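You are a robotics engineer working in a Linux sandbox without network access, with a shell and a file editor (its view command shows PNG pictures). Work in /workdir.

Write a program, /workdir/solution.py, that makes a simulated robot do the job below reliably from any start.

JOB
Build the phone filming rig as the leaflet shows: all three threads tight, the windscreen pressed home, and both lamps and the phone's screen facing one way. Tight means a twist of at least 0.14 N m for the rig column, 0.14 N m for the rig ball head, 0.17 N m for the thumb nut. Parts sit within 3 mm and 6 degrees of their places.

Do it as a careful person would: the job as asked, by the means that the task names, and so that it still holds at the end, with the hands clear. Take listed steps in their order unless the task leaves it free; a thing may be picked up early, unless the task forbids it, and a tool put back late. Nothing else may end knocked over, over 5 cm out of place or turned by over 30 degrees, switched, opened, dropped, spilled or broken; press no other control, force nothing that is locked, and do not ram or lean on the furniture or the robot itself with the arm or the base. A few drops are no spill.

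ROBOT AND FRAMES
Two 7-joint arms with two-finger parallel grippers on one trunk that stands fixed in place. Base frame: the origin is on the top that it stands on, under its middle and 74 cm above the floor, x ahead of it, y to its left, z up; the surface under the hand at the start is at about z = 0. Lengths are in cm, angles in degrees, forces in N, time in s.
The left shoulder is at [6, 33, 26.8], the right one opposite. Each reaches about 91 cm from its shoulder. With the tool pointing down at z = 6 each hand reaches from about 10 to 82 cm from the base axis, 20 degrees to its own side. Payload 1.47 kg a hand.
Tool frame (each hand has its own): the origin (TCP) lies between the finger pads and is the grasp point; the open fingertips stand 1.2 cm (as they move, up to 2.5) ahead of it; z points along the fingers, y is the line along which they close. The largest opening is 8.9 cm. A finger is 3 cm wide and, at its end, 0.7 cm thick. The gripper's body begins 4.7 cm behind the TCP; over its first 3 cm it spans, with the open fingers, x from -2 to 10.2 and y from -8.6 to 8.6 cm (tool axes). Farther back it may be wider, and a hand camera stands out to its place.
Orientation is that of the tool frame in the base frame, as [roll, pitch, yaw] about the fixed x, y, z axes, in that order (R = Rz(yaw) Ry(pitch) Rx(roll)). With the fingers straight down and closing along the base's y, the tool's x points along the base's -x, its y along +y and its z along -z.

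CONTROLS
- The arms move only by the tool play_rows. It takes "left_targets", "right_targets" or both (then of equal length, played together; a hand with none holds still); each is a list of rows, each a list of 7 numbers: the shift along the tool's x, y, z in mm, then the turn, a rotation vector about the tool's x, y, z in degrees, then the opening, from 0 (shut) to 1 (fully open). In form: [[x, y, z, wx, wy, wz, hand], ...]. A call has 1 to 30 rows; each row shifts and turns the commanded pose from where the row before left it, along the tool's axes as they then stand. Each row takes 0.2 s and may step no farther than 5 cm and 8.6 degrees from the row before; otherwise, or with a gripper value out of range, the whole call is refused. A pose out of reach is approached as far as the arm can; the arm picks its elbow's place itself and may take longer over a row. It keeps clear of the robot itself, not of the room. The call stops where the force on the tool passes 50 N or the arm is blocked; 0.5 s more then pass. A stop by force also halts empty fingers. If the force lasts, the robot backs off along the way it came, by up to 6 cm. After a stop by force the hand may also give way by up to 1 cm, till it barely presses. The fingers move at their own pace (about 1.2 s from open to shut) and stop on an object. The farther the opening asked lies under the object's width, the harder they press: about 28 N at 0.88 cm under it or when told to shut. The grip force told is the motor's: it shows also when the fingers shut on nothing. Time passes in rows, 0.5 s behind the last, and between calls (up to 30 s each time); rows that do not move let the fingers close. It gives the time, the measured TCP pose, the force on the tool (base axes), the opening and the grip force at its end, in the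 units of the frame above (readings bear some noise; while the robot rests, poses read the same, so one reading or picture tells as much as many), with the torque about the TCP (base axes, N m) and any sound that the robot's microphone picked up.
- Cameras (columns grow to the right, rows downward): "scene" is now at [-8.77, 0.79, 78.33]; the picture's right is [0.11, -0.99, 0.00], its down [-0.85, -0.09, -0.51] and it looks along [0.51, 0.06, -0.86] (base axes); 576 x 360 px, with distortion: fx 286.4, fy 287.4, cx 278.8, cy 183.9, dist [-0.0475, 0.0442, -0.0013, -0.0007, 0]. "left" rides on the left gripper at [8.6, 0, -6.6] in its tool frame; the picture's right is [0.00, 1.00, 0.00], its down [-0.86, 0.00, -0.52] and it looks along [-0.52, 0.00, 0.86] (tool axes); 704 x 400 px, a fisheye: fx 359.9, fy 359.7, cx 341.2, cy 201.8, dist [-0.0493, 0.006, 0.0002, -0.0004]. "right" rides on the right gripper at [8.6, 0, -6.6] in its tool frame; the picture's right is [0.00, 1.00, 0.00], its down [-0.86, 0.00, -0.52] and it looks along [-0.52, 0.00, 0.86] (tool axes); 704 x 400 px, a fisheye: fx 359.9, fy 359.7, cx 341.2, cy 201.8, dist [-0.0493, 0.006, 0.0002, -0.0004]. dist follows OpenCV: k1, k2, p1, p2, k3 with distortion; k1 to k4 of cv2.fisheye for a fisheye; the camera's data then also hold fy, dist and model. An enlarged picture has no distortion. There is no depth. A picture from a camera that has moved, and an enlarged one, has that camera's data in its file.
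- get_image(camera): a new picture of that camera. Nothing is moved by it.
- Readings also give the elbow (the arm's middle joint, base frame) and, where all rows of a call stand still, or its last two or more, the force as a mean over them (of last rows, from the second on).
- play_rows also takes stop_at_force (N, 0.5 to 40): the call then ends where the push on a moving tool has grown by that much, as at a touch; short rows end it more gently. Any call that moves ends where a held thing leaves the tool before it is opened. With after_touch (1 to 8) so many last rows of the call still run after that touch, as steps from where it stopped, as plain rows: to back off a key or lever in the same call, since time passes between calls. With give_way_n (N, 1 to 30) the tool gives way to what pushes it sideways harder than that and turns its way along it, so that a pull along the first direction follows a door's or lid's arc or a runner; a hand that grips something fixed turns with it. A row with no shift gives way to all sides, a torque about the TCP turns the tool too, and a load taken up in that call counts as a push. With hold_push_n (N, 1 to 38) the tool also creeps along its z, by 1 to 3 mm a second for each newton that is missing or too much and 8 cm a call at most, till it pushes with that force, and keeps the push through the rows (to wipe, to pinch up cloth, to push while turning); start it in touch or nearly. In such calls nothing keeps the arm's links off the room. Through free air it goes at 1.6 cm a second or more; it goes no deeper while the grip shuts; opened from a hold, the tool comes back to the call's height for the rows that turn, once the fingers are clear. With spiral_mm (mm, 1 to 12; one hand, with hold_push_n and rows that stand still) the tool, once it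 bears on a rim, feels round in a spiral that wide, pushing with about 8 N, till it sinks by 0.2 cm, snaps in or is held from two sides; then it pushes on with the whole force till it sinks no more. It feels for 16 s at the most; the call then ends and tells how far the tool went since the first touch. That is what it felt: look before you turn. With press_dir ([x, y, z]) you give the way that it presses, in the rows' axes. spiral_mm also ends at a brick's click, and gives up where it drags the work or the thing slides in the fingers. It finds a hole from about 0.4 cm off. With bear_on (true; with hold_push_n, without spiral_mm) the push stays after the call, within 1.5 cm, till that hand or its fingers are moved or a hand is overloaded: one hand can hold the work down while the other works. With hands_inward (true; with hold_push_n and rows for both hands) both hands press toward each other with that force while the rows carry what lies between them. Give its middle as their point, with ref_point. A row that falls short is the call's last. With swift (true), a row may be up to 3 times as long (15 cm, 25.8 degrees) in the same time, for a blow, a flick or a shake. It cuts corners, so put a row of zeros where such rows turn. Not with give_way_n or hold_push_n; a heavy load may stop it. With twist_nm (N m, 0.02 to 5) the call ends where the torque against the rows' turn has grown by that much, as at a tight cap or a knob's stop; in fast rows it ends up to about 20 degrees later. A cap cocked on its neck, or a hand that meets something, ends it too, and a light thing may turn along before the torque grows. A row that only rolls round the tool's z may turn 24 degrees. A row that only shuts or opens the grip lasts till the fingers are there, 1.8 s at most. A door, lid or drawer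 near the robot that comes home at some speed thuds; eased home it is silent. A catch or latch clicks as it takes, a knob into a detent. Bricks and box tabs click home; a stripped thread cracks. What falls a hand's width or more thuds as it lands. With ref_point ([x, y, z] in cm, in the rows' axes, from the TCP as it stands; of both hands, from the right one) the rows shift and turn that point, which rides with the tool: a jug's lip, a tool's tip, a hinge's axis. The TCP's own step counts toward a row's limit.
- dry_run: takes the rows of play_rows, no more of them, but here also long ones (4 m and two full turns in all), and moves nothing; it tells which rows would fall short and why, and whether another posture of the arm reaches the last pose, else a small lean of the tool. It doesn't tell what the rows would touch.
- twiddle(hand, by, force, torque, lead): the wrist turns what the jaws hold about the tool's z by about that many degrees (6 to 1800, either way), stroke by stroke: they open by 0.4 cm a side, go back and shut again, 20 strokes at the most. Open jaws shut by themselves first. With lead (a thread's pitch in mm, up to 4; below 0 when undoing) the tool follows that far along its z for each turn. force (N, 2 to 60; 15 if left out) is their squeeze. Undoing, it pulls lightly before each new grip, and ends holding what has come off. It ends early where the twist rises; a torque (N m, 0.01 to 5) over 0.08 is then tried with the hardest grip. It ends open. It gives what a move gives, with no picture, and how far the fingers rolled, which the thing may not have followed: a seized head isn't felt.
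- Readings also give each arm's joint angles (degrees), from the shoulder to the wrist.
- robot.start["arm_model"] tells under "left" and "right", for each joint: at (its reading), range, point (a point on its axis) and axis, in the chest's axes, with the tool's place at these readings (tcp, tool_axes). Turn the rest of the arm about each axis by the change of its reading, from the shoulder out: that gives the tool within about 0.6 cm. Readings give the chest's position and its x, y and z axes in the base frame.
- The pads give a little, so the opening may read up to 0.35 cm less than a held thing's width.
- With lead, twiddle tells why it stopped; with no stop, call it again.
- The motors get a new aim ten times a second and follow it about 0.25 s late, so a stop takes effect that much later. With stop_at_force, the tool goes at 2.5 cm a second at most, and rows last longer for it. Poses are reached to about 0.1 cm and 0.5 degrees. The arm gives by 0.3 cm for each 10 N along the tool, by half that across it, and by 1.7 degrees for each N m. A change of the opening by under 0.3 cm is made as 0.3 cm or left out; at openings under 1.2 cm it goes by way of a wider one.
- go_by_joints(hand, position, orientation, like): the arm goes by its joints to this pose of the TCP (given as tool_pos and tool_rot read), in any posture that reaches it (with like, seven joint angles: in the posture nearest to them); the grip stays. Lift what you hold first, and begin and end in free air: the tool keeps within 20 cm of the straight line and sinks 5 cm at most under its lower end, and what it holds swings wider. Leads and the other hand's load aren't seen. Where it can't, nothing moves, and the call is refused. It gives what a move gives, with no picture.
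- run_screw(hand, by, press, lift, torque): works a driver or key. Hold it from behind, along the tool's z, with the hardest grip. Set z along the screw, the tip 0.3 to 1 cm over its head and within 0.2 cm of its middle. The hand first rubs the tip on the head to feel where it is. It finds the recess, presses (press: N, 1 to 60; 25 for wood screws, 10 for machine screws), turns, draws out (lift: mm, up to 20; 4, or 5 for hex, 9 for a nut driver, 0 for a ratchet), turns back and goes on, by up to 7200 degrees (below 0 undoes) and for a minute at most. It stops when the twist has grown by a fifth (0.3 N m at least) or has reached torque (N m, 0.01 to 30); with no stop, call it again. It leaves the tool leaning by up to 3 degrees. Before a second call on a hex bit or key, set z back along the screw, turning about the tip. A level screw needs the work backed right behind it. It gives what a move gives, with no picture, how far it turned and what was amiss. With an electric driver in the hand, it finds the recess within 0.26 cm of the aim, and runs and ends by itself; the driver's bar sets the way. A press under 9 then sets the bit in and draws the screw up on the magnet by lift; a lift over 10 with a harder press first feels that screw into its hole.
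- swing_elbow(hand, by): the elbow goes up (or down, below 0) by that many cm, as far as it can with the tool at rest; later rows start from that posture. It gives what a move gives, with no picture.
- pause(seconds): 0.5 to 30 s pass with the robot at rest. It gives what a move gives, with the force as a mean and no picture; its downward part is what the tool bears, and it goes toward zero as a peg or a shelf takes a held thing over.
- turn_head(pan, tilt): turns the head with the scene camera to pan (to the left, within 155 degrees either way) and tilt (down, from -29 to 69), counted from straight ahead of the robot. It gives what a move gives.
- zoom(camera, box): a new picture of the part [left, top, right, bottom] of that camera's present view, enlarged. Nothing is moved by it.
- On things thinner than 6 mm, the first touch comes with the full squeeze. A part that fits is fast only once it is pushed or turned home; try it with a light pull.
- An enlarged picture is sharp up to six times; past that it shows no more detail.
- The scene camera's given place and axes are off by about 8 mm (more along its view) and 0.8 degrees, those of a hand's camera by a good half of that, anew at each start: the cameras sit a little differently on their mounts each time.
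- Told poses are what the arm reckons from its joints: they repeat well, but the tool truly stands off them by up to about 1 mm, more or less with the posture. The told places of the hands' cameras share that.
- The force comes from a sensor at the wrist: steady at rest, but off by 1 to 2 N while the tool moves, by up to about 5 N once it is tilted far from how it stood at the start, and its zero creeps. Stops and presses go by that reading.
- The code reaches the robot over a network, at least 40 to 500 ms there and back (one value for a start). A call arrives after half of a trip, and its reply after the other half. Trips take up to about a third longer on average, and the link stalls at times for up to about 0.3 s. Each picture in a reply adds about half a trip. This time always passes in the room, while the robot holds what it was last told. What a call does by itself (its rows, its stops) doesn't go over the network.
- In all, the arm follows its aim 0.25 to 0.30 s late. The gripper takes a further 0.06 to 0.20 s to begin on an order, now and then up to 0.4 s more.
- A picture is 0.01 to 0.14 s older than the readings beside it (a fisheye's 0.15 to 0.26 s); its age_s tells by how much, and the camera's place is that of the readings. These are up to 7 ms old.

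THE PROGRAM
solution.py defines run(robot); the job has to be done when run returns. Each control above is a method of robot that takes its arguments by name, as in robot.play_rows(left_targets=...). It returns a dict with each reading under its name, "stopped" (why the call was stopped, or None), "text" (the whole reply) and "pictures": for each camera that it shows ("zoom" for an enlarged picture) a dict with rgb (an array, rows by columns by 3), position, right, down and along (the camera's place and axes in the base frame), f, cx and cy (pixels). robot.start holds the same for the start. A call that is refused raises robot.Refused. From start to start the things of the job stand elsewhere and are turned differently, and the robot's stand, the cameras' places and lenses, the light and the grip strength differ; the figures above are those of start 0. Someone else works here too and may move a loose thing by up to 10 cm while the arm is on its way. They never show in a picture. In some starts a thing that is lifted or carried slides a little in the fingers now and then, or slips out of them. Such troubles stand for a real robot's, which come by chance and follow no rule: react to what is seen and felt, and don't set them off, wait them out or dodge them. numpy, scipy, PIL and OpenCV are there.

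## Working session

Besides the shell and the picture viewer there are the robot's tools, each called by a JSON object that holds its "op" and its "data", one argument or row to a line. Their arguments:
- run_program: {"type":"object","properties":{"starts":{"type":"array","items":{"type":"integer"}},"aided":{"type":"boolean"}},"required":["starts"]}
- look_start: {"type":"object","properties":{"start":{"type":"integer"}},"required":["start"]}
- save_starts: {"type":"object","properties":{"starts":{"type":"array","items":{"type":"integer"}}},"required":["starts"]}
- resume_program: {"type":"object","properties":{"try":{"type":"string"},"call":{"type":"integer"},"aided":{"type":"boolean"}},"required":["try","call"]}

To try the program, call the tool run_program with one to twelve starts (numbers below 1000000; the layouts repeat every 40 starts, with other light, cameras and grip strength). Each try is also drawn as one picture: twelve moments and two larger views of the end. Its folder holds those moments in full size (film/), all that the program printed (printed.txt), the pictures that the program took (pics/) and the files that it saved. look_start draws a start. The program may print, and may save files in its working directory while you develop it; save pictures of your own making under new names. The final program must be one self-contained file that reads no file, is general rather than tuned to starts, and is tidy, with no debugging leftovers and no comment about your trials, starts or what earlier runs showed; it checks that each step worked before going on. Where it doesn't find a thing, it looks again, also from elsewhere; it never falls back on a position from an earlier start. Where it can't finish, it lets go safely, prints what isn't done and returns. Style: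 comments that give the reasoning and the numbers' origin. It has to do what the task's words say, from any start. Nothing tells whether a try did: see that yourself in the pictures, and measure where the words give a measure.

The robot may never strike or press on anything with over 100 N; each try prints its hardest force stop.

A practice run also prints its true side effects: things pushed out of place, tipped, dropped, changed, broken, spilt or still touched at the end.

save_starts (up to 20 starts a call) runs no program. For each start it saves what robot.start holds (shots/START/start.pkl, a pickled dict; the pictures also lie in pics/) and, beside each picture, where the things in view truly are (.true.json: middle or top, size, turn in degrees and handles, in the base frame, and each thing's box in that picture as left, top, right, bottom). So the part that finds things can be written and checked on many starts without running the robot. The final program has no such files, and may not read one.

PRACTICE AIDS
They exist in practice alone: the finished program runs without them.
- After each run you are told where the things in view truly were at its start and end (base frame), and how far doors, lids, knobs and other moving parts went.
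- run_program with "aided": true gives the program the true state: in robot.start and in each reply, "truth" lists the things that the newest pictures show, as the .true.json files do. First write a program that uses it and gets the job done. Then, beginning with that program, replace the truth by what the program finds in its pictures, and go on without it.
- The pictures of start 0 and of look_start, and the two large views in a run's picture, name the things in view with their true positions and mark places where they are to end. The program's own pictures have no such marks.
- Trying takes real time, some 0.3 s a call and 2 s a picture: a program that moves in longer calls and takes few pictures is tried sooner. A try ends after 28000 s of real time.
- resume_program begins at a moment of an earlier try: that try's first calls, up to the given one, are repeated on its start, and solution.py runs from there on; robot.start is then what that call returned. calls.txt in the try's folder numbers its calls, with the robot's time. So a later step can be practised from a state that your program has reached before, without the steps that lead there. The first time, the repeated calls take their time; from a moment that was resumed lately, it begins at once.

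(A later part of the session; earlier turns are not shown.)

```bash
cd /workdir && cat src/30_arm.py
```

```text
# ---------------------------------------------------------------- the arms

FULL_WIDTH = 8.9
ROW_UNITS = np.repeat([10, 180 / np.pi], 3)  # rows are in mm and degrees
PARKED = np.radians([-50, -40, 0, 110, 0, 70, 0])
CAMERA = pose((8.65, 0, -6.62), turn("y", -31.15)[:3, :3] @ turn("z", 90)[:3, :3])  # in the tool's frame
# The post that carries the head, as balls (x, y, z, radius): foot, bracket and pole.
POST = np.array([[0, 0, 3, 6], [0, 0, 10, 7]] + [[-1, 0, z, 3.5] for z in range(18, 84, 6)], float)


class Trouble(Exception):
    """A step did not work out.  It may be tried again."""


class NoWay(Trouble):
    """The arm can't get to a pose."""


def fingertip(width):
    """How far the fingertips stand ahead of the TCP: they swing on links 5.47 cm long."""
    return math.sqrt(5.47 ** 2 - (3.5 - (FULL_WIDTH - width) / 2) ** 2) - 3.0


def gripper_boxes(width):
    """The gripper as boxes (low and high corner) in the tool's frame.  The first four are the fingers."""
    tip, y = fingertip(width), width / 2
    finger = [[(-1.6, y, tip - 4), (1.6, y + 0.7, tip)], [(-1.6, y, tip - 4.2), (1.6, y + 1.35, tip - 0.9)],
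              [(-1.4, y, tip - 6), (1.4, y + 2.2, tip - 3.8)], [(-0.7, y, -8.6), (0.7, 0.4 * width + 5.2, -3.2)]]
    sides = [b for lo, hi in finger for b in ([lo, hi], [(lo[0], -hi[1], lo[2]), (hi[0], -lo[1], hi[2])])]
    body = [[(-2.7, -5.1, -9), (2.9, 5.1, -4.6)], [(-3.8, -5.3, -18), (3.8, 5.3, -9)],
            [(-5.7, -2, -12), (-3, 2, -8.2)], [(7.2, -1.4, -10), (11, 1.4, -6.4)], [(3, -0.6, -13), (8, 0.6, -8.5)]]
    return np.array(sides + body, float)


def gripper_body(T, width):
    """The fingers, a little enlarged, for what they hide in a picture."""
    grown = gripper_boxes(width)[:9] + [[-0.08] * 3, [0.08] * 3]
    return Body(Shape(*[("gripper", box(*b.T)) for b in grown]), T)


def box_distance(points, boxes):
    """Signed distances, points by boxes."""
    d = np.maximum(boxes[:, 0] - points[:, None], points[:, None] - boxes[:, 1])
    return np.linalg.norm(np.maximum(d, 0), axis=2) + np.minimum(d.max(2), 0)


def box_floor(T, boxes):
    """The height of each box's lowest corner."""
    return T[2, 3] + np.minimum(boxes[:, 0] * T[2, :3], boxes[:, 1] * T[2, :3]).sum(1)


class Arm:
    """One arm's kinematics, from the model that the robot tells.  Joint angles are in radians here."""

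    def __init__(self, start, side):
        model, chest = start["arm_model"][side], pose(start["chest position"], np.array(start["chest axes"]).T)
        self.zero, (self.low, self.high) = np.radians(model["at"]), np.radians(model["range"]).T
        self.points, self.axes = apply(chest, model["point"]), unit(model["axis"]) @ chest[:3, :3].T
        self.tool = chest @ pose(model["tcp"], Rotation.from_matrix(np.array(model["tool_axes"]).T).as_matrix())
        self.cross = np.array([np.cross(np.eye(3), a) for a in self.axes])
        self.shoulder = self.points[0]

    def forward(self, q):
        """For rows of joint angles: the tool's poses, and a point on and the direction of each axis."""
        R, t = np.tile(np.eye(3), (len(q), 1, 1)), np.zeros((len(q), 3))
        points, axes = np.empty((2, len(q), 7, 3))
        for j, K in enumerate(self.cross):
            points[:, j], axes[:, j] = R @ self.points[j] + t, R @ self.axes[j]
            d = (q[:, j] - self.zero[j])[:, None, None]
            R = R @ (np.eye(3) + np.sin(d) * K + (1 - np.cos(d)) * (K @ K))
            t = points[:, j] - R @ self.points[j]
        T = np.tile(np.eye(4), (len(q), 1, 1))
        T[:, :3, :3], T[:, :3, 3] = R, t
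        return T @ self.tool, points, axes

    def descend(self, goals, q, steps=30):
        """Damped least squares from these postures, with the elbow drawn upward; also which arrived."""
        low, high = self.low + 0.08, self.high - 0.08
        low[3] = 0.5  # not quite stretched
        for i in range(steps):
            T, points, axes = self.forward(q)
            error = np.hstack([(goals[:, :3, 3] - T[:, :3, 3]) / 30,
                               Rotation.from_matrix(goals[:, :3, :3] @ T[:, :3, :3].transpose(0, 2, 1)).as_rotvec()])
            J = np.concatenate([np.cross(axes, T[:, None, :3, 3] - points) / 30, axes], 2).transpose(0, 2, 1)
            pull = -q * [0, 0, 0.3, 0, 0.03, 0, 0] * (i < steps - 6)
            solved = np.linalg.solve(J @ J.transpose(0, 2, 1) + 1e-3 * np.eye(6), error[..., None] - J @ pull[..., None])
            d = (J.transpose(0, 2, 1) @ solved)[..., 0] + pull
            q = np.clip(q + d * np.minimum(1, 0.5 / abs(d).max(1, keepdims=True).clip(1e-9)), low, high)
        return q, np.linalg.norm(error, axis=1) < 2e-3

    def strain(self, q):
        """Grows as a posture nears a joint's limit, a stretched or folded arm, or a hanging elbow."""
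        room = np.minimum(q - self.low, self.high - q)
        return ((np.maximum(0.6 - room, 0) ** 2).sum(-1) * 6 + 3 * np.maximum(0.9 - q[..., 3], 0) ** 2
                + abs(q[..., 2]) + 0.15 * abs(q[..., 4]) + 0.05 * abs(q[..., 6]))

    def solve(self, goals, near=None):
        """The best posture for each pose, and its strain (inf where the pose is out of reach)."""
        goals = np.array(goals)
        wrists = [(0, 70)] if (goals[:, 2, 2] < -0.9).all() else [(0, 70), (80, 60), (-80, 60), (0, -10)]
        seeds = np.radians([[0, -10, 0, 100, a, b, c] for a, b in wrists for c in (-120, 0, 120)])
        q = np.tile(seeds, (len(goals), 1, 1))
        to_wrist = goals[:, :3, 3] - 22 * goals[:, :3, 2] - self.shoulder
        q[..., 0] = (np.arctan2(to_wrist[:, 1], to_wrist[:, 0]) * self.axes[0, 2])[:, None]
        q, arrived = self.descend(np.repeat(goals, len(seeds), 0), q.reshape(-1, 7))
        cost = np.where(arrived, self.strain(q), np.inf)
        if near is not None:
            cost = cost + 0.1 * abs(q - near).max(1)
        best = cost.reshape(len(goals), -1).argmin(1) + len(seeds) * np.arange(len(goals))
        return q[best], cost[best]

    def balls(self, q):
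        """The arm as balls (x, y, z, radius): 4 for its foot, 4 upper arm, 5 forearm, 3 wrist."""
        T, points, axes = (a[0] for a in self.forward(q[None]))
        shoulder, elbow, wrist = points[1], points[3], points[5]
        flange = T[:3, 3] - 19 * T[:3, 2]
        bend = wrist + axes[4] * ((elbow - wrist) @ axes[4])  # the forearm is cranked at the elbow
        return np.array([[*shoulder[:2], z, r] for z, r in ((0, 6.5), (8, 5.5), (16, 6), (26, 8))]
                        + [[*(shoulder + (elbow - shoulder) * s), 7.5] for s in (0.25, 0.5, 0.75, 1)]
                        + [[*(bend + (wrist - bend) * s), r] for s, r in ((0, 7), (0.25, 6), (0.5, 5.5), (0.75, 6), (1, 6.5))]
                        + [[*flange, 4.5], [*(flange - 6 * T[:3, 2]), 5], [*((flange + wrist) / 2), 5]])


def ball_gap(a, b):
    return (np.linalg.norm(a[:, None, :3] - b[:, :3], axis=2) - a[:, None, 3] - b[:, 3]).min()


class Room:
    """What a hand has to keep clear of: points on the things, and balls for the rest of the robot."""

    def __init__(self, bodies, balls):
        self.clouds = [(b.middle(), b.shape.radius, b.cloud()) for b in bodies]
        self.balls = balls

    def near(self, centre, radius):
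        found = [c for m, r, c in self.clouds if np.linalg.norm(m - centre) < r + radius]
        points = np.concatenate(found) if found else np.empty((0, 3))
        return points[((points - centre) ** 2).sum(1) < radius ** 2]

    def box_gap(self, T, boxes, limit=5.0):
        """Least distance from boxes in the frame T to the things and the robot, up to a limit."""
        lo, hi = boxes[:, 0].min(0), boxes[:, 1].max(0)
        back = inv(T)
        points = apply(back, self.near(apply(T, (lo + hi) / 2), np.linalg.norm(hi - lo) / 2 + limit))
        points = points[((points > lo - limit) & (points < hi + limit)).all(1)]
        gap = (box_distance(apply(back, self.balls[:, :3]), boxes).min(1) - self.balls[:, 3]).min()
        return min(limit, gap, box_distance(points, boxes).min() if len(points) else limit)

    def hand_gap(self, T, width):
        """The gripper's clearance.  Only the fingers may come close to the table."""
        boxes = gripper_boxes(width)
        return min(self.box_gap(T, boxes), box_floor(T, boxes[4:]).min())

    def load_gap(self, body):
        return self.box_gap(body.T, np.array([[c.min(0), c.max(0)] for c in body.shape.corners]))

    def arm_gap(self, arm, q, T, width):
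        """The arm's clearance from the things, the table, the rest of the robot and itself."""
        balls = arm.balls(q)
        own = box_distance(apply(inv(T), balls[:8, :3]), gripper_boxes(width)).min(1) - balls[:8, 3]
        gap = min(ball_gap(balls[4:], self.balls), ball_gap(balls[11:], balls[:5]) + 1, own.min(),
                  (balls[4:, 2] - balls[4:, 3]).min())
        for *centre, radius in balls[4:]:
            points = self.near(np.array(centre), radius + 5)
            if len(points):
                gap = min(gap, np.linalg.norm(points - centre, axis=1).min() - radius)
        return gap


class Hand:
    """One arm with its gripper and camera."""

    def __init__(self, job, side):
        self.job, self.side, self.arm = job, side, Arm(job.robot.start, side)
        self.opening = 1.0
        self.held = None  # the part in the fingers
        self.hold = None  # its pose in the tool's frame
        self.mount = np.eye(4)  # how the camera truly sits against its told pose
        self.lens = job.robot.start["pictures"][side]
        # The tool's pose is followed row by row and renewed with each picture, since a picture's
        # told pose is steadier than the readings.  `bias` is what the readings differ from it by.
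        self.bias = np.zeros(3)
        self.T = self.told()

    def reading(self, name):
        return self.job.readings[f"{self.side}_{name}"]

    def told(self):
        return pose(self.bias + self.reading("tool_pos"),
                    Rotation.from_euler("xyz", self.reading("tool_rot"), degrees=True).as_matrix())

    @property
    def q(self):
        return np.radians(self.reading("joint angles"))

    @property
    def width(self):
        return self.reading("width")

    @property
    def force(self):
        return np.array(self.reading("ft_force"))

    def room(self, without=(), planning=False):
        """All that this hand has to avoid.  A plan counts on the other arm being parked by then."""
        other = self.job.other(self)
        q = PARKED if planning else other.q
        T = other.arm.forward(q[None])[0][0]
        hand = [[*apply(T, p), r] for p, r in (((0, 0, -2), 7), ((0, 0, -9), 11))]
        bodies = [b for b in self.job.bodies() if b is not self.held and b not in without]
        return Room(bodies, np.concatenate([POST, other.arm.balls(q), hand]))

    def command(self, name, expected=None, **arguments):
        """Calls a control that moves the tool, and keeps track of the tool and its load."""
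        reply = self.job.call(name, **arguments)
        self.T = self.told()
        if expected is not None and not reply["stopped"]:
            distance, angle = apart(self.T, expected)
            if distance < 0.25 and angle < 0.6:
                self.T = expected
        if self.held:
            self.held.T = self.T @ self.hold
        return reply

    # -- straight moves

    def play(self, rows, **options):
        """Plays rows, thirty to a call, and gives the last reply."""
        for i in range(0, len(rows), 30):
            chunk, expected = np.array(rows[i:i + 30], float), self.T
            for row in chunk:
                expected = expected @ twist_pose(row / ROW_UNITS)
            options[self.side + "_targets"] = [row + [self.opening] for row in chunk.tolist()]
            reply = self.command("play_rows", None if "hold_push_n" in options else expected, **options)
            if reply["stopped"]:
                break
        return reply

    def rows_to(self, goal, step):
        """Rows of at most `step` cm along a straight line, with a gentle beginning and end."""
        distance, angle = apart(self.T, goal)
        n = max(1, math.ceil(max(distance / step, angle / 7.0)))
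        shares = np.ones(n) if n < 3 or step < 1 else np.concatenate([[0.35, 0.7], np.ones(n - 2), [0.65, 0.3]])
        whole = pose_twist(inv(self.T) @ goal)
        poses = [twist_pose(whole * s) for s in np.concatenate([[0], np.cumsum(shares) / shares.sum()])]
        return [pose_twist(inv(a) @ b) * ROW_UNITS for a, b in zip(poses, poses[1:])]

    def slide(self, goal, step=2.0, **options):
        """Moves straight to a pose; whether it went all the way."""
        return not self.play(self.rows_to(goal, step), **options)["stopped"]

    def go(self, goal, step=2.0):
        if not self.slide(goal, step):
            raise Trouble("the arm was stopped on its way")

    def set_width(self, width):
        self.opening = float(np.clip(width / FULL_WIDTH, 0, 1))
        self.play(np.zeros((1, 6)))

    def rest(self, seconds=0.5):
        """Waits, and gives the mean force."""
        self.job.call("pause", seconds=seconds)
        return self.force

    # -- long moves

    def gap_at(self, room, q, T=None):
        T = self.arm.forward(q[None])[0][0] if T is None else T
        width = max(self.width, self.opening * FULL_WIDTH)
        gaps = [room.hand_gap(T, width), room.arm_gap(self.arm, q, T, width), T[2, 3] - 3]
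        if self.held:
            load = Body(self.held.shape, T @ self.hold)
            gaps += [room.load_gap(load), apply(load.T, load.shape.all_corners)[:, 2].min()]
        return min(gaps)

    def leg_is_free(self, room, a, b, margin):
        """Whether the straight way in joint space keeps a margin, or as much of it as its ends allow."""
        n = int(abs((b - a) * [70, 70, 50, 60, 35, 35, 18]).sum() / min(margin + 1, 4)) + 2  # cm for a radian
        ends = [self.gap_at(room, q) if np.array_equal(q, end) else margin for q, end in zip((a, b), room.ends)]
        for s in np.random.default_rng(0).permutation(np.arange(1, n + 1) / n):
            wanted = min(margin, ends[0] - 0.3 + s * n * 0.3, ends[1] - 0.3 + (1 - s) * n * 0.3)
            if self.gap_at(room, a + (b - a) * s) < wanted:
                return False
        return True

    def routes(self, start, goal):
        """Lists of postures from start to goal, the short ones first: direct, or by way of higher ones."""
        def ways_out(q):
            T = self.arm.forward(q[None])[0][0]
            aside = [shift(z=z - T[2, 3]) @ T for z in (24, 31, 38, 46) if z > T[2, 3] + 3] + [T @ shift(z=-8)]
            found, arrived = self.arm.descend(np.array(aside), np.tile(q, (len(aside), 1)))
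            tucked = np.array([q[0], -0.7, 0, 1.7, 0, 0.85, q[6]])  # tool down, close in and about 50 cm up
            return [[q], [q, tucked]] + [[q, via] + more for via in found[arrived] for more in ([], [tucked])]

        found = [out + back[::-1] for out, back in itertools.product(ways_out(start), ways_out(goal))]
        return sorted(found, key=lambda r: sum(0.8 + abs(b - a).max() for a, b in zip(r, r[1:])))

    def travel(self, goal, q=None):
        """Goes to a pose by the joints, around whatever is in the way."""
        if q is None:
            (q,), (strain,) = self.arm.solve([goal], self.q)
            if not np.isfinite(strain):
                raise NoWay("a pose is out of reach")
        room, refused = self.room(), set()
        if self.gap_at(room, q) < 0.3:
            raise NoWay("a pose is too close to something")

        @functools.cache
        def free(a, b, margin):
            return self.leg_is_free(room, np.array(a), np.array(b), margin)

        for _ in range(4):
            room.ends = self.q, q
            routes = [list(itertools.pairwise(map(tuple, r))) for r in self.routes(self.q, q)]
            route = next((r for margin in (3.0, 1.5, 0.7) for r in routes
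                          if all(leg not in refused and free(*leg, margin) for leg in r)), None)
            if route is None:
                break
            for leg in route:
                if not self._leg(*np.array(leg), goal if leg is route[-1] else None):
                    refused.update([leg, (tuple(self.q), leg[1])])
                    break
            else:
                return
        raise NoWay("there is no free way for the arm")

    def go_to_first(self, poses):
        """Travels to the first of these poses that can be reached with room to spare; whether there was one."""
        room = self.room()
        for T, q, strain in zip(poses, *self.arm.solve(poses, self.q)):
            if strain < 4 and self.gap_at(room, q) > 1.5:
                try:
                    self.travel(T, q)
                    return True
                except NoWay:
                    pass
        return False

    def _leg(self, a, b, goal):
        """One straight way in joint space, in pieces short enough that the robot takes no other."""
        n = int(abs((b - a) / [1.2, 1.2, 1.2, 1.4, 1.4, 1.4, 7]).max()) + 1
        for i in range(1, n + 1):
            q = a + (b - a) * i / n
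            T = goal if i == n and goal is not None else self.arm.forward(q[None])[0][0]
            try:
                reply = self.command("go_by_joints", hand=self.side, position=(T[:3, 3] - self.bias).tolist(),
                                     orientation=Rotation.from_matrix(T[:3, :3]).as_euler("xyz", degrees=True).tolist(),
                                     like=np.degrees(q).tolist())
            except self.job.robot.Refused:
                return False
            if reply["stopped"]:
                raise Trouble("the arm was stopped on its way: " + reply["stopped"])
        return True

    def park(self):
        """Draws the arm in, high and turned to its own side, out of the other's way."""
        if abs(self.q - PARKED)[:6].max() > 0.2:
            q = np.append(PARKED[:6], np.clip(self.q[6], -1.5, 1.5))
            self.travel(self.arm.forward(q[None])[0][0], q)

    # -- pictures

    def look(self, points, margin=1.0):
        """An enlarged picture that takes in these points and `margin` cm around them."""
        c = apply(inv(self.T @ CAMERA @ self.mount), np.atleast_2d(points))
        angle = np.arctan2(np.hypot(c[:, 0], c[:, 1]), c[:, 2])
        bent = angle * (1 + self.lens["dist"][0] * angle ** 2)  # the fisheye's leading term
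        uv = unit(c[:, :2]) * bent[:, None] * self.lens["f"] + [self.lens["cx"], self.lens["cy"]]
        pad = margin * self.lens["f"] / np.linalg.norm(c, axis=1).min()
        return self.zoom((uv.min(0) + uv.max(0)) / 2, (uv.max(0) - uv.min(0)).max() / 2 + pad)

    def zoom(self, centre, half):
        """The enlarged picture is always a square, also where the box has to be cut to fit the view."""
        size = np.array(self.lens["rgb"].shape[1::-1], float)
        half = float(np.clip(half, size[0] / 12, 0.38 * size[0]))
        centre = np.clip(centre, [half, 20], size - [half, 20])
        reach = np.array([half, min(half, centre[1], size[1] - centre[1])])
        self.rest()  # the picture is up to a quarter of a second old
        picture = self.job.call("zoom", camera=self.side, box=np.concatenate([centre - reach, centre + reach]).tolist())
        view = View(picture["pictures"]["zoom"], self.mount)
        self.T = view.told @ inv(CAMERA)
        self.bias += 0.3 * (self.T - self.told())[:3, 3]
        if self.held:
            self.held.T = self.T @ self.hold
        view.gripper = gripper_body(self.T, self.width)
        return view

    def look_wide(self):
        return self.zoom([self.lens["cx"], self.lens["cy"]], 250)

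    def camera_at(self, eye, target, yaw):
        """The tool's pose that puts the camera at `eye`, facing `target`, with the picture's top toward `yaw`."""
        along = unit(np.subtract(target, eye))
        right = unit(np.cross(along, turn("z", yaw)[:3, 0]))
        return pose(eye, np.column_stack([right, np.cross(along, right), along])) @ inv(CAMERA)
```

```bash
cd /workdir && cat src/40_calib.py src/45_grips.py src/60_handle.py src/65_mount.py
```

```text
def calibrate(hand, base, others):
    """Finds how the hand's camera sits on its mount, and with it the base's place.

    The base's disc is seen from two heights and three sides.  Only the true mount puts it at one
    and the same place, flat on the table, in all of these pictures.
    """
    middle = np.array([0, 0, 1.0])
    outward, seen = heading(base.T[:3, 3] - hand.arm.shoulder), []
    for x, y, z, yaw in ((0, 0, 24, -120), (0, 0, 24, 0), (0, 0, 24, 120), (0, 0, 13, 120), (0, 0, 13, 0),
                         (0, 0, 13, -120), (-6, 6, 17, 0), (0, -6, 17, 0)):
        try:
            hand.travel(shift(*base.T[:2, 3], z) @ turn("z", outward) @ shift(x, y) @ turn("z", yaw) @ DOWN)
        except Trouble:
            continue
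        view = hand.look(apply(base.T, base.shape.all_corners), 1.5)
        fit = Fit([view], base, others, base.T, [0.9, 0.9, 0.7, 1, 1, 0.001])
        if fit.quality > 0.6:
            T = inv(view.told) @ fit.T
            seen.append((view.told, apply(T, middle), T[:3, 2]))
    if len(seen) < 4:
        raise Trouble("the base can't be seen well enough")

    def misfit(x):
        # Each term over its spread: 0.3 mm and 0.3 degrees for a picture, 4 mm and 0.45 degrees for the mount.
        cameras = [(told @ twist_pose(x[:6]), point, normal) for told, point, normal in seen]
        return np.concatenate([(apply(T, point) - middle - [*x[6:], 0]) / 0.03 for T, point, _ in cameras]
                              + [(T[:3, :3] @ normal)[:2] / 0.005 for T, _, normal in cameras]
                              + [x[:3] / 0.4, x[3:6] / 0.008])

    x = least_squares(misfit, [0] * 6 + list(base.T[:2, 3]), loss="soft_l1", f_scale=2).x
    hand.mount, base.T = twist_pose(x[:6]), shift(*x[6:])
    note("calibrated", hand.side, len(seen), x[:3], np.degrees(x[3:6]), x[6:], abs(misfit(x)).max())


# ---------------------------------------------------------------- where to grip, and with which hand

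class Grip:
    """A way to hold a part: the tool's pose in the part's frame, and the part's width there."""

    def __init__(self, T, width, spare, cost):
        self.T, self.width, self.cost = T, width, cost
        self.open = min(width + spare, FULL_WIDTH)  # the opening on the way there and back


# Where the jaws can close on a part: a point that the pads are to cover, the axis of closing, the
# width there, how far the fingertips may reach past the point, and a cost for the poorer ones.
HANDLES = {
    "column": [((0, 0, 4.6), "y", 2.4, 1.2, 0)],
    "ball head": [((0, 0, 5.75), "y", 3.95, 1.5, 0)],
    "bar": [((0, 0, 0.8), "y", 2.8, 0.5, 0), ((-2.5, 0, 0.8), "y", 2.8, 0.5, 1), ((2.5, 0, 0.8), "y", 2.8, 0.5, 1)],
    "nut": [((0, 0, 1.45), "y", 2.4, 0.8, 0)],
    "lamp": [((0, 0.1, 5.2), "x", 5.8, 1.0, 0), ((0, 0.1, 5.2), "y", 2.2, 1.0, 0.5)],
    "cradle": [((0, 0.69, 5.8), "y", 0.42, 1.0, 0), ((0, 0.1, 5.2), "x", 8.1, 1.0, 3)],
    "microphone": [((0, 0, 6.0), "y", 1.9, 1.2, 0)],
    "windscreen": [((0, 0, 2.6), "y", 3.4, 1.0, 0)],
    "phone": [((0, 0, 13.0), "y", 0.86, 1.2, 0)],
    "filter": [((0, 0, 5.6), "y", 0.3, 0.6, 0)],
}
ROUND = ("column", "ball head", "nut", "windscreen")
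# The turns about its z axis after which a part is the same again.
SPINS = {**{kind: range(0, 360, 30) for kind in ROUND}, "microphone": (0, 90, 180, 270), "bar": (0, 180),
         "filter": (0, 180), "lamp": (0,), "cradle": (0,), "phone": (0,)}


class Part(Body):
    def __init__(self, name, T):
        self.name, self.kind = name, "filter" if "filter" in name else name.rstrip(" 12")
        super().__init__(SHAPES[name.rstrip(" 12")], T)
        self.spins = [turn("z", a) for a in SPINS.get(self.kind, (0,))]
        self.fitted = False  # whether it is on the rig


def grips_for(part, T):
    """The grips that a part offers at the pose T: jaws level, and the tool at most 65 degrees from vertical."""
    grips = []
    spins = part.spins
    if part.kind in ROUND and abs(T[2, 2]) < 0.7:
        spins = [turn("z", heading(T[2, :2]))]  # it lies: the one spin that makes its y axis level
    for (point, axis, width, depth, cost), spin in itertools.product(HANDLES[part.kind], spins):
        for sign in (1, -1) if len(spins) == 1 else (1,):
            closing = sign * (T @ spin)[:3, "xy".index(axis)]
            if abs(closing[2]) > 0.26:
                continue
            down = unit(closing * closing[2] - UP)
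            level = pose(apply(T @ spin, point), np.column_stack([np.cross(closing, down), closing, down]))
            for tilt in (0, -25, 25, -35, 35, -45, 45, -55, 55, -65, 65):
                tool = level @ turn("y", tilt) @ shift(z=depth - fingertip(width))
                # The fingers stay 1.5 mm off the table, as long as enough of the pads still covers the point.
                back = max(0.15 - box_floor(tool, gripper_boxes(width)[:2]).min(), 0) / -tool[2, 2]
                if back < depth + 0.1:
                    grips.append(Grip(inv(T) @ tool @ shift(z=-back), width, 1.2 if width < 1 else 1.8, cost))
    return grips


def retreat(part, grip):
    """How far the tool has to back along its z axis till the open fingers are clear of the part."""
    c = apply(inv(grip.T), part.shape.cloud())
    between = (abs(c[:, 0]) < 2.2) & (abs(c[:, 1]) < grip.open / 2 + 2)
    return fingertip(grip.open) - c[between, 2].min() + 1.0


class Move:
    """A plan: one hand takes a part by a grip and brings it to a goal."""

    def __init__(self, hand, grip, goal, cost, q):
        self.hand, self.grip, self.goal, self.cost, self.q = hand, grip, goal, cost, q


def stances(hand, room, part, poses, grips):
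    """What it costs a hand to hold the part at each pose by the grip beside it, and the arm's postures."""
    cost, q = np.full(len(grips), np.inf), np.zeros((len(grips), 7))
    for i, (T, grip) in enumerate(zip(poses, grips)):
        tool = T @ grip.T
        if tool[2, 2] > -0.4 or box_floor(tool, gripper_boxes(grip.width)[:4]).min() < 0.1:
            continue
        wide, narrow = room.hand_gap(tool, grip.open), room.hand_gap(tool, grip.width)
        if wide > 0.15 and narrow > 0.15:
            gap = min(wide, room.hand_gap(tool @ shift(z=-3), grip.open), room.hand_gap(tool @ shift(z=-7), grip.open))
            if gap > 0.15:
                cost[i] = 2 * max(1 - gap / 2.5, 0) ** 2
    good = np.nonzero(np.isfinite(cost))[0]
    if len(good):
        q[good], strain = hand.arm.solve([poses[i] @ grips[i].T for i in good])
        cost[good] += strain
    return cost, q


def plan_move(job, part, start, goals, upright_tool=False):
    """The easiest move that brings the part from `start` to one of the goals, or None."""
    grips = grips_for(part, start)
    if upright_tool:
        grips = [g for g in grips if (goals[0] @ g.T)[2, 2] < -0.995]
    else:
        grips = [g for g in grips if (goals[0] @ g.T)[2, 2] < -0.4]
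    options = []
    for hand in job.hands:
        room = hand.room(without=[part], planning=True)
        take, q_take = stances(hand, room, part, [start] * len(grips), grips)
        best = [i for i in np.argsort(take)[:max(4, 48 // len(goals))] if np.isfinite(take[i])]
        pairs = list(itertools.product(best, goals))
        give, q_give = stances(hand, room, part, [T for _, T in pairs], [grips[i] for i, _ in pairs])
        for (i, goal), cost, q in zip(pairs, give, q_give):
            tilts = (start @ grips[i].T)[2, 2] + (goal @ grips[i].T)[2, 2] + 2
            total = take[i] + cost + grips[i].cost + 2 * tilts + 0.1 * abs(q - q_take[i]).max()
            if np.isfinite(total):
                options.append((Move(hand, grips[i], goal, total, (q_take[i], q)), room))
    for move, room in sorted(options, key=lambda o: o[0].cost):
        if all(room.arm_gap(move.hand.arm, q, T @ move.grip.T, move.grip.open) > 1.0
               for q, T in zip(move.q, (start, move.goal))):
            return move
    return None


# ---------------------------------------------------------------- taking, carrying and letting go

def corners(*bodies):
    return np.concatenate([apply(b.T, b.shape.all_corners) for b in bodies])


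def measure(job, bodies, views, sigma):
    """Fits things that rest together.  `sigma`: along the table, upward, in lean and in yaw."""
    along, up, tilt, yaw = sigma
    body = joined(bodies) if len(bodies) > 1 else bodies[0]
    others = [b for b in job.bodies() if b not in bodies]
    return Fit(views, body, others, pose(body.middle()), [along, along, up, tilt, tilt, yaw])


def take(job, part, move):
    """Grips a part and lifts it.  One picture can't tell depth well, so it is first seen from two sides."""
    hand, grip = move.hand, move.grip
    job.other(hand).park()
    hand.set_width(grip.open)
    back, views = retreat(part, grip), []
    roll = -1 if move.q[0][6] > 0 else 1  # toward the middle of the wrist's range
    above = [part.T @ grip.T @ shift(z=-back - extra) @ turn("z", a)
             for a in (110 * roll, -110 * roll, 70 * roll, -70 * roll, 0) for extra in (4, 9)]
    if hand.go_to_first(above):
        views.append(hand.look(corners(part), 2))
        fit = measure(job, [part], views, (0.6, 0.1, 0.5, 4))
        note("see", part.name, fit)
        if fit.quality < 0.55:
            raise Trouble("the part isn't where it was")
        part.T = fit.T
    hand.travel(part.T @ grip.T @ shift(z=-back))
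    views.append(hand.look(corners(part), 1.5))
    fit = measure(job, [part], views, (0.2, 0.15, 0.5, 1.5))
    note("take", part.name, fit, fit.newest)
    if fit.newest < 0.55:
        raise Trouble("the part isn't where it was")
    part.T = fit.T
    hand.go(part.T @ grip.T @ shift(z=-back))
    if not hand.slide(part.T @ grip.T, 0.5, stop_at_force=5):
        raise Trouble("the fingers met something")
    hand.set_width(grip.width - 0.6 if part.kind == "windscreen" else 0)
    note("width", hand.width, hand.reading("grip_force"), hand.rest())
    hand.held, hand.hold, hand.depth_error = part, inv(hand.T) @ part.T, None
    check_hold(job, hand)
    hand.go(shift(z=3) @ hand.T, 0.6)
    note("lifted", hand.width, hand.rest())


def check_hold(job, hand):
    """Measures how the part sits in the fingers.

    The first picture is taken while the part's place is still known from two sides.  What that
    picture gets wrong in depth is taken out of the later ones.
    """
    part = hand.held
    view = hand.look(corners(part), 1.5)
    sight = unit(part.middle() - view.eye)
    pads = hand.T @ shift(z=fingertip(hand.width) - 1)
    others = [b for b in job.bodies() if b is not part]
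    fit = Fit([view], part, others, pads, [0.2, 0.15, 0.25, 0.7, 1.5, 1.0])
    if hand.depth_error is None:
        hand.depth_error = (apply(fit.T, part.shape.middle) - part.middle()) @ sight
    note("hold", part.name, fit, hand.depth_error)
    part.T = shift(*(-hand.depth_error * sight)) @ fit.T
    hand.hold = inv(hand.T) @ part.T


def let_go(hand, grip):
    part = hand.held
    hand.set_width(grip.open)
    hand.held = None
    hand.go(hand.T @ shift(z=-retreat(part, grip) - 1), 1.0)


def put_down(job, move):
    """Stands the held part on the table."""
    hand = move.hand
    part = hand.held
    hand.travel(shift(z=5) @ move.goal @ inv(hand.hold))
    check_hold(job, hand)
    goal = move.goal @ inv(hand.hold)
    hand.go(shift(z=0.6) @ goal)
    touched = not hand.slide(shift(z=-0.5) @ goal, 0.05, stop_at_force=2.5)
    note("put down", touched, (hand.T - goal)[:3, 3], hand.rest())
    let_go(hand, move.grip)
    part.T = move.goal
    fit = measure(job, [part], [hand.look(corners(part), 1.5)], (0.3, 0.1, 0.5, 3))
    note("stands", part.name, fit)
    part.T = fit.T


def line_up(job, move, receivers, seat, height):
    """Brings the held part to `height` cm above its seat, both being measured with the same camera.

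    The seat is given in the last receiver's frame; gives it in the base frame.
    """
    hand = move.hand
    spin = inv(upright(receivers[-1].T) @ seat) @ move.goal
    views = []
    for side in (1, -1):  # the held part hides what is right under it
        tool = shift(z=height) @ move.goal @ inv(hand.hold)
        if hand.go_to_first([tool @ shift(-4, side * y, -z) for y in (7, 4) for z in (2, 5, 8, 11)]):
            views.append(hand.look(corners(*receivers), 1.5))
    fit = measure(job, receivers, views, (0.25, 0.15, 0.3 if len(receivers) == 1 else 0.05, 1.5))
    note("receiver", receivers[-1].name, fit)
    change = fit.T @ inv(receivers[0].T)
    for body in receivers:
        body.T = change @ body.T
    goal = receivers[-1].T @ seat @ spin
    hand.travel(shift(z=height + 1) @ goal @ inv(hand.hold))
    check_hold(job, hand)
    hand.go(shift(z=height) @ goal @ inv(hand.hold))
    return goal


# ---------------------------------------------------------------- fitting parts to the rig

SIDE_GIVE = 0.015  # cm for each newton across the tool, as told for the arm


def touch_down(hand, seat_z, entry):
    """Lowers the held part into its seat; gives the height at which it came to bear."""
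    free = hand.rest()

    def height():
        return (hand.T @ hand.hold)[2, 3] - seat_z

    def sink(to, step):
        return height() <= to or hand.slide(shift(z=to - height()) @ hand.T, step, stop_at_force=3)

    for _ in range(5):
        # The arm stops a quarter of a second late, so it creeps wherever a touch is likely.
        if sink(entry + 0.3, 0.2) and sink(entry - 0.5, 0.04) and sink(0.4, 0.12) and sink(-0.4, 0.04):
            break
        note("stop", height(), hand.force - free)
        if height() < 0.25:
            break
        hand.go(shift(z=-0.12) @ hand.T)
        push = hand.rest() - free
        note("bears", height(), push, hand.reading("wrist_torque"))
        if np.hypot(*push[:2]) > 0.7:
            hand.go(shift(*(push[:2] * SIDE_GIVE + unit(push[:2]) * 0.02), 0.05) @ hand.T)
        elif push[2] > 2:
            break
    return height()


def turn_held(hand, degrees, step, **options):
    """Turns the held part clockwise about its own axis."""
    n = math.ceil(abs(degrees) / step)
    axis = upright(hand.T @ hand.hold)
    row = pose_twist(inv(hand.T) @ axis @ turn("z", -degrees / n) @ inv(axis) @ hand.T) * ROW_UNITS
    return hand.play([row] * n, **options)
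```

```bash
cd /workdir && for f in build.sh ck.sh devlib.py e1.py e4.py e5.py offl.py pv.py mont.py t2.py vis.py t7.py; do echo "=== $f"; cat dev/$f; done; ls runs; ls runs/016_start0 | head -30
```

```text
=== build.sh
#!/bin/bash
# usage: build.sh [extra files appended]
cd /workdir; cat src/*.py "$@" > solution.py; cat src/*.py > dev/S.py
=== ck.sh
#!/bin/bash
# ck.sh checkpoint.pkl -> dev/blob.py
python3 -c "
import sys,base64,zlib,pickle
b=open('$1','rb').read(); print('call',pickle.loads(b)['n'])
open('/workdir/dev/blob.py','w').write('BLOB=%r\n'%base64.b64encode(zlib.compress(b)))"
=== devlib.py

import pickle,base64,zlib
np.set_printoptions(suppress=True,linewidth=200)
def note(*a):
    o=[]
    for x in a:
        if isinstance(x,Fit): o.append('q%.2f n%d '%(x.quality,x.count)+(str(np.concatenate([x.moved[:3],np.degrees(x.moved[3:])]).round(2)) if hasattr(x,'moved') else ''))
        elif isinstance(x,np.ndarray): o.append(str(x.round(2)))
        elif isinstance(x,float): o.append('%.2f'%x)
        else: o.append(str(x))
    print('[%d %.0f]'%(DEV['n'],DEV['t']),' '.join(' '.join(o).split()))
DEV=dict(n=0,t=0,limit=1500)
class Job:
    def __init__(s,robot):
        s.robot=robot; s.readings=dict(robot.start); s.parts={}; s.fixed=[]; s.hands=[Hand(s,h) for h in('left','right')]
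    def other(s,h): return s.hands[h is s.hands[0]]
    def bodies(s): return list(s.parts.values())+s.fixed
    def call(s,name,**kw):
        try: r=getattr(s.robot,name)(**kw)
        except s.robot.Refused as e: note('REFUSED',name,e); raise
        DEV['n']+=1
        if DEV['n']>DEV['limit']: raise SystemExit('dev call limit')
        if 'left_tool_pos' in r: s.readings=r; DEV['t']=r['t']
        if r.get('stopped'): note('stopped:',r['stopped'])
        if 'pictures' in r and 'zoom' in r['pictures']:
            s.pic=r['pictures']['zoom']; h=s.hands[kw['camera']=='right']
            pickle.dump(dict(pic={k:v for k,v in s.pic.items() if k!='rgb'},jpg=cv2.imencode('.jpg',s.pic['rgb'][...,::-1],[1,95])[1],T=h.T,width=h.width,side=h.side,mount=h.mount,
                parts={n:p.T for n,p in s.parts.items()},held=h.held and h.held.name),open('p%04d.pkl'%DEV['n'],'wb'))
        return r
def checkpoint(job,name):
    d=dict(n=DEV['n'],start={k:v for k,v in job.robot.start.items() if k in('arm_model','chest position','chest axes')},lens={h.side:{k:(v if k!='rgb' else v.shape) for k,v in h.lens.items()} for h in job.hands},
        readings={k:v for k,v in job.readings.items() if k not in('pictures','truth','text','arm_model')},
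        parts={n:(p.T,p.fitted) for n,p in job.parts.items()},fixed=[(list(zip(b.shape.colours,b.shape.corners)),b.T) for b in job.fixed],
        hands=[dict(T=h.T,bias=h.bias,mount=h.mount,opening=h.opening,hold=h.hold,depth_error=getattr(h,'depth_error',0),held=h.held and h.held.name) for h in job.hands],extra=getattr(job,'extra',None))
    pickle.dump(d,open('ck_%s.pkl'%name,'wb')); note('checkpoint',name)
def restore(robot,blob):
    d=pickle.loads(zlib.decompress(base64.b64decode(blob)))
    class Rb:
        def __getattr__(s,k): return getattr(robot,k)
    rb=Rb(); rb.start={**d['readings'],**d['start'],'pictures':{s:{**l,'rgb':np.zeros(l['rgb'],np.uint8)} for s,l in d['lens'].items()}}
    job=Job(rb); DEV['n']=d['n']; job.extra=d['extra']
    for n,(T,f) in d['parts'].items(): job.parts[n]=Part(n,T); job.parts[n].fitted=f
    job.fixed=[Body(Shape(*p),T) for p,T in d['fixed']]
    for h,s in zip(job.hands,d['hands']): h.__dict__.update(s); h.held=s['held'] and job.parts[s['held']]
    return job
NAMES={'cross bar':'bar','video lamp':'lamp','white lamp filter':'white filter','orange lamp filter':'orange filter','phone cradle':'cradle','teal phone':'phone','rig microphone':'microphone','rig column':'column','rig ball head':'ball head','thumb nut':'nut','foam windscreen':'windscreen','weighted rig base':'base'}
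def from_truth(job,truth):
    for t in truth:
        if t['name']=='leaflet':
            if t['centre'][0]<85:
                job.fixed.append(Body(Shape(('paper',np.array([[x,y,z] for x in(-21,21) for y,z in((-9.65,0),(9.65,0),(3.7,26.5))]))),shift(*t['centre'][:2])@turn('z',t['yaw'])))
            continue
        n=NAMES[t['name']]; sh=SHAPES[n]
        if n=='lamp': n='lamp 2' if 'lamp 1' in job.parts else 'lamp 1'
        R=turn('z',t['yaw'])@turn('x',t['tilt'])
        mid=sh.middle+([0,0,0] if n!='ball head' else [0,0,0])
        T=pose(t['centre'])@R@shift(*-mid)
        if n=='ball head': T=T@shift(-.45,0,0)
        job.parts[n]=Part(n,T)
    job.fixed.append(Body(Shape(('wood',box(4.8,6,(0,2.6)))),job.parts['orange filter'].T@shift(0,.5,-1.6)))
=== e1.py
def run(robot):
    job=Job(robot); from_truth(job,robot.start['truth']); P=job.parts; L,R=job.hands
    for n in('column','ball head','windscreen'): note(n,P[n].T[:3,3],heading(P[n].T[:3,2]))
    P['windscreen'].T=pose([26,2.8,1.7])@turn('z',155)@turn('y',90)@shift(z=-2.35)
    L.park(); R.park()
    for h in job.hands: calibrate(h,P['base'],[]); h.park()
    checkpoint(job,'cal')
    for n,xy in(('column',(22,18)),('ball head',(47,26)),('windscreen',(22,-2))):
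        p=P[n]; m=plan_move(job,p,p.T,[shift(*xy)@s for s in p.spins]); note(n,m.hand.side,m.cost,np.degrees(m.q[0]),np.degrees(m.q[1]),lean(p.T@m.grip.T),lean(m.goal@m.grip.T))
        take(job,p,m); put_down(job,m)
    checkpoint(job,'stood')
    p=P['column']; seat=shift(z=2.0)
    m=plan_move(job,p,p.T,[P['base'].T@seat@s for s in p.spins],True); take(job,p,m); line_up(job,m,P['base'],seat,1.5)
    checkpoint(job,'hover')
=== e4.py
def tq(h): h.rest(); return h.reading('wrist_torque')[2]
def goto_mount(job,name,recs,seat,entry,spins=None):
    P=job.parts; p=P[name]; R=[P[r] for r in recs]; r=R[-1]
    for attempt in range(2):
        m=plan_move(job,p,p.T,[upright(r.T)@seat@s for s in (spins or p.spins)],True)
        note('PLAN',name,m.hand.side,m.cost,m.grip.width,np.degrees(m.q[0]).round(),np.degrees(m.q[1]).round())
        try: take(job,p,m); break
        except Trouble as e:
            if attempt: raise
            note('TROUBLE',e); m.hand.go(shift(z=15)@m.hand.T); tr=job.call('get_image',camera=m.hand.side)['truth']
            t=min([t for t in tr if NAMES.get(t['name'])==name.rstrip(' 12')],key=lambda t:np.linalg.norm(t['centre']-p.middle())); note(t)
            p.T=shift(*t['centre'][:2])@turn('z',t['yaw'])@shift(-.45 if name=='ball head' else 0,.15 if 'lamp' in name else 0)
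    g=line_up(job,m,R,seat,entry+.8); return m,p,g,m.hand
def after(job,m,p,g,h):
    let_go(h,m.grip); p.T=g; f=measure(job,[p],[h.look(corners(p),2)],(.2,.2,1,2)); note('SITS',p.name,f); p.fitted=True
    if p.kind not in ROUND and f.quality>.6: p.T=f.T
def screw(job,name,recs,seat,entry,torque,lead):
    m,p,g,h=goto_mount(job,name,recs,seat,entry); z=g[2,3]; H=lambda:(h.T@h.hold)[2,3]-z
    turn_held(h,-170-np.degrees(h.q[6])*(1 if h.side=='right' else -1),20); note('q7',np.degrees(h.q[6]))
    F=h.rest(); h.go(shift(z=-.5)@h.T); h.slide(shift(z=-.7)@h.T,.04,stop_at_force=3); note('touch',H(),h.rest()-F)
    for i in range(4): turn_held(h,80,7,hold_push_n=4); note('turn',H(),h.force-F,h.reading('wrist_torque'),np.degrees(h.q[6]))
    for i in range(4): h.go(shift(z=.07)@h.T); note('pull',H(),h.rest()-F)
    h.go(shift(z=-.14)@h.T); h.set_width(m.grip.width+1); h.held=None
    c=g[:2,3]; h.go(shift(*(c-h.T[:2,3]))@h.T); note('recentred',h.rest())
    for i in range(3):
        h.set_width(0); note('centre',h.rest(),h.reading('wrist_torque')); h.set_width(m.grip.width+1); h.go(h.T@turn('z',-90))
    for i in range(2):
        rr=h.command('twiddle',hand=h.side,by=1800,force=15,lead=lead,torque=torque); note(rr['text'].split('\n')[-3:],h.T[:3,3]); h.opening=h.width/FULL_WIDTH
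        if rr['stopped']: break
    h.go(h.T@turn('z',-60)); t0=tq(h); h.set_width(0); o=[]
    for i in range(6): h.play([[0,0,0,0,0,.7]]); o.append(round(tq(h)-t0,2))
    note('twist',o,h.force)
    h.held=p; p.T=g; h.hold=inv(h.T)@p.T; after(job,m,p,g,h)
def put(job,name,recs,seat,entry,spins=None):
    m,p,g,h=goto_mount(job,name,recs,seat,entry,spins); job.extra=g; checkpoint(job,'over_'+name.replace(' ',''))
    note('DOWN',name,touch_down(h,g[2,3],entry)); after(job,m,p,g,h)
STAND=['base','column','ball head']
=== e5.py
def run(robot):
    job=restore(robot,BLOB); P=job.parts; DEV['limit']=DEV['n']+450
    P['column'].T=P['base'].T@shift(z=2); P['ball head'].T=P['base'].T@shift(z=8)
    put(job,'bar',STAND,shift(z=6.15)@turn('z',-90),1.75); checkpoint(job,'bar')
    screw(job,'nut',STAND,shift(z=7.35),.55,.24,1.25); checkpoint(job,'nut')
    B=P['bar']
    if B.T[1,0]>0: B.T=B.T@turn('z',180)
    for n,x in(('lamp 1',14.5),('lamp 2',-14.5),('microphone',6.4),('cradle',-6.4)):
        put(job,n,['bar'],shift(x,0,1.2),1.2)
    checkpoint(job,'feet')
=== offl.py
import sys; sys.path.insert(0,'/workdir/dev')
import glob
exec(''.join(open(f).read() for f in sorted(glob.glob('/workdir/src/*.py')))+open('/workdir/dev/devlib.py').read())
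import time
ALL=pickle.load(open('/workdir/dev/allT.pkl','rb'))
class FakeRobot:
    class Refused(Exception): pass
    def __init__(s,n): s.start=pickle.load(open(f'/workdir/shots/{n}/start.pkl','rb'))
def load_ck(f): return restore(FakeRobot(0),base64.b64encode(zlib.compress(open(f,'rb').read())))
=== pv.py
"""pv.py run cols size n n n ... : saved pictures with the parts as believed just before"""
from offl import *
from mont import mont
def loadp(run,n):
    d=glob.glob(f'/workdir/runs/*{run}*')[0] if '/' not in run else run
    r=pickle.load(open(f'{d}/p{int(n):04d}.pkl','rb')); pic={**r['pic'],'rgb':cv2.imdecode(r['jpg'],1)[...,::-1]}
    v=View(pic,r['mount']); v.tool=v.told@inv(CAMERA); v.gripper=gripper_body(v.tool,r['width']); v.parts={n:Part(n,T) for n,T in r['parts'].items()}; v.held=r['held']; v.width=r['width']; return v
def overlay(view,bodies,others=(),gamma=.7):
    im=(255*(view.rgb[...,::-1]/255)**gamma).astype(np.uint8).copy()
    for b in bodies:
        if not view.inside(view.project(b.middle()),-300): continue
        e=Edges(view,b,[o for o in list(bodies)+list(others) if o is not b],0.15)
        pl,st=e.nearest(np.zeros(len(e.uv)),2*e.tolerance)
        for u,p,s,su in zip(e.uv,pl,st,e.sure):
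            ok=abs(p)<1.5*e.tolerance and s>.2
            cv2.circle(im,tuple((u*16).astype(int)),22,((0,255,0) if su else (255,255,0)) if ok else (0,0,255),-1,cv2.LINE_AA,4)
    return im
if __name__=='__main__':
    ims=[]
    for n in sys.argv[4:]:
        v=loadp(sys.argv[1],n); im=overlay(v,list(v.parts.values())); cv2.putText(im,n,(10,40),0,1.3,(255,0,0),3); ims.append(im)
    mont(ims,int(sys.argv[2]),int(sys.argv[3]))
=== mont.py
import cv2,numpy as np,sys
def mont(files,cols,size=520,out='/workdir/dev/v.png',gamma=1.0,rot=False):
    ims=[]
    for f in files:
        a=cv2.imread(f) if isinstance(f,str) else f
        if rot: a=a[::-1,::-1]
        a=(255*(a/255.)**gamma).astype(np.uint8)
        s=size/a.shape[1]; a=cv2.resize(a,None,fx=s,fy=s,interpolation=cv2.INTER_AREA)
        a=a[:,:size]
        if a.shape[1]<size: a=np.pad(a,((0,0),(0,size-a.shape[1]),(0,0)))
        ims.append(a)
    H=max(a.shape[0] for a in ims); ims=[np.pad(a,((0,H-a.shape[0]),(0,0),(0,0))) for a in ims]
    while len(ims)%cols: ims.append(ims[0]*0)
    cv2.imwrite(out,np.vstack([np.hstack(ims[i:i+cols]) for i in range(0,len(ims),cols)]))
if __name__=='__main__':
    mont(sys.argv[4:],int(sys.argv[1]),int(sys.argv[2]),gamma=float(sys.argv[3]))
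=== t2.py
from vis import *
from scipy.optimize import least_squares
def load(d,n,mount=np.eye(4)):
    r=pickle.load(open(f'{d}/{n}.pkl','rb')); v=View(r['pic'],mount,gripper_body(r['T'],r['width'])); v.tool=r['T']; return v
if __name__=='__main__':
  for d,c in(('runs/010_start0',(37.5,5.5)),('runs/010_start42',(32.5,-4.5)),('runs/010_start47',(37.5,25.5))):
    for side in('left','right'):
        print(d,side)
        vs=[load(d,f'cal_{side}{k}') for k in range(8)]
        if d.endswith('t0') and side=='left':
            for v in vs[:4]: print('  cam in tool',(pose_twist(inv(CAMERA)@inv(v.tool)@v.told)*[1,1,1,57.3,57.3,57.3]).round(3),round(v.f))
        obs=[]
        for v in vs:
            b=Body(SHAPES['base'],shift(*c)); f=Fit([v],b,[],b.T,[.5,.5,.5,1,1,1e-3]); L=inv(v.told)@f.T
            obs.append((v.told,apply(L,[0,0,1.0]),L[:3,2],f.quality))
        def res(x):
            M=twist_pose(x[:6]); r=[]
            for told,p,n,q in obs:
                r+=list((apply(told@M,p)-[x[6],x[7],1.0])/.03)+list(((told@M)[:3,:3]@n)[:2]/np.radians(.3))
            return np.concatenate([r,x[:3]/.4,x[3:6]/np.radians(.45)])
        s=least_squares(res,[0,0,0,0,0,0,*c]); print('  mount',(s.x[:6]*[1,1,1,57.3,57.3,57.3]).round(2),'base',s.x[6:].round(2),'q',np.round([o[3] for o in obs],2))
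        r=s.fun[:40].reshape(8,5)*[.03,.03,.03,.3,.3]; print(r.T.round(2))
=== vis.py
import sys; sys.path.insert(0,'/workdir/dev')
from S import *
import pickle,time
from mont import mont
def overlay(view,bodies,others=(),mag=0,gamma=.6,crop=True):
    im=(255*(view.rgb[...,::-1]/255)**gamma).astype(np.uint8).copy(); U=[]
    for b in bodies:
        e=Edges(view,b,[o for o in list(bodies)+list(others) if o is not b],0.15)
        pl,st=e.nearest(np.zeros(len(e.uv)),2*e.tolerance); U.append(e.uv)
        for u,n,p,s,su in zip(e.uv,e.normal,pl,st,e.sure):
            ok=abs(p)<1.5*e.tolerance and s>.2
            if mag and s>.2: cv2.line(im,tuple((u*16).astype(int)),tuple(((u+n*p*mag)*16).astype(int)),(255,0,255),1,cv2.LINE_AA,4)
            cv2.circle(im,tuple((u*16).astype(int)),18,((0,255,0) if su else (255,255,0)) if ok else (0,0,255),-1,cv2.LINE_AA,4)
    U=np.concatenate(U)
    if crop and len(U):
        c=(U.min(0)+U.max(0))/2; h=min((U.max(0)-U.min(0)).max()/2+30,min(view.size)/2); c=np.clip(c,h,view.size-h); im=im[int(c[1]-h):int(c[1]+h),int(c[0]-h):int(c[0]+h)]
    return im
=== t7.py
from offl import *
job=load_ck('runs/015_start0/ck_bar.pkl'); P=job.parts; p=P['nut']; h=job.hands[1]
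m=plan_move(job,p,p.T,[upright(P['bar'].T)@shift(z=1.2)@s for s in p.spins],True)
goal=p.T@m.grip.T@shift(z=-retreat(p,m.grip)-5); (q,),(st,)=h.arm.solve([goal],h.q); room=h.room(planning=True); print(np.degrees(h.q).round(),np.degrees(q).round(),st,h.gap_at(room,h.q),h.gap_at(room,q))
for r in h.routes(h.q,q)[-6:]:
    print([[round(h.gap_at(room,a+(b-a)*s),1) for s in np.linspace(0,1,7)] for a,b in zip(r,r[1:])].__repr__().replace('np.float64',''))
job.readings['left_joint angles']=np.degrees(PARKED); room=h.room()
for r in h.routes(h.q,q)[:12]: print([h.leg_is_free(room,a,b) for a,b in zip(r,r[1:])],[np.degrees(x).round().tolist() for x in r[1:-1]])
r=h.routes(h.q,q)[2]; a,b=r[1],r[2]
for s in np.linspace(0,1,6):
    x=a+(b-a)*s; T=h.arm.forward(x[None])[0][0]; B=h.arm.balls(x)
    print(round(room.hand_gap(T,8.9),1),round(room.arm_gap(h.arm,x,T,8.9),1),round(ball_gap(B[4:],room.balls),1),T[:3,3].round(1))
print(room.balls[-18:].round(0).tolist())
t=time.time(); [h.gap_at(room,q) for i in range(100)]; print(time.time()-t)
002_start1
004_start0
005_start0
006_start0
007_start0
008_start0
009_start0
010_start0
010_start41
010_start42
010_start47
011_start0
012_start0
013_start0
014_start0
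015_start0
016_start0
calls.txt
ck_bar.pkl
ck_feet.pkl
ck_nut.pkl
ck_over_bar.pkl
ck_over_cradle.pkl
ck_over_lamp1.pkl
ck_over_lamp2.pkl
ck_over_microphone.pkl
film
film.png
p0299.pkl
p0303.pkl
p0309.pkl
p0315.pkl
p0318.pkl
p0322.pkl
p0332.pkl
p0340.pkl
p0344.pkl
p0350.pkl
p0356.pkl
p0359.pkl
p0363.pkl
p0418.pkl
p0426.pkl
p0430.pkl
p0436.pkl
p0442.pkl
p0445.pkl
```

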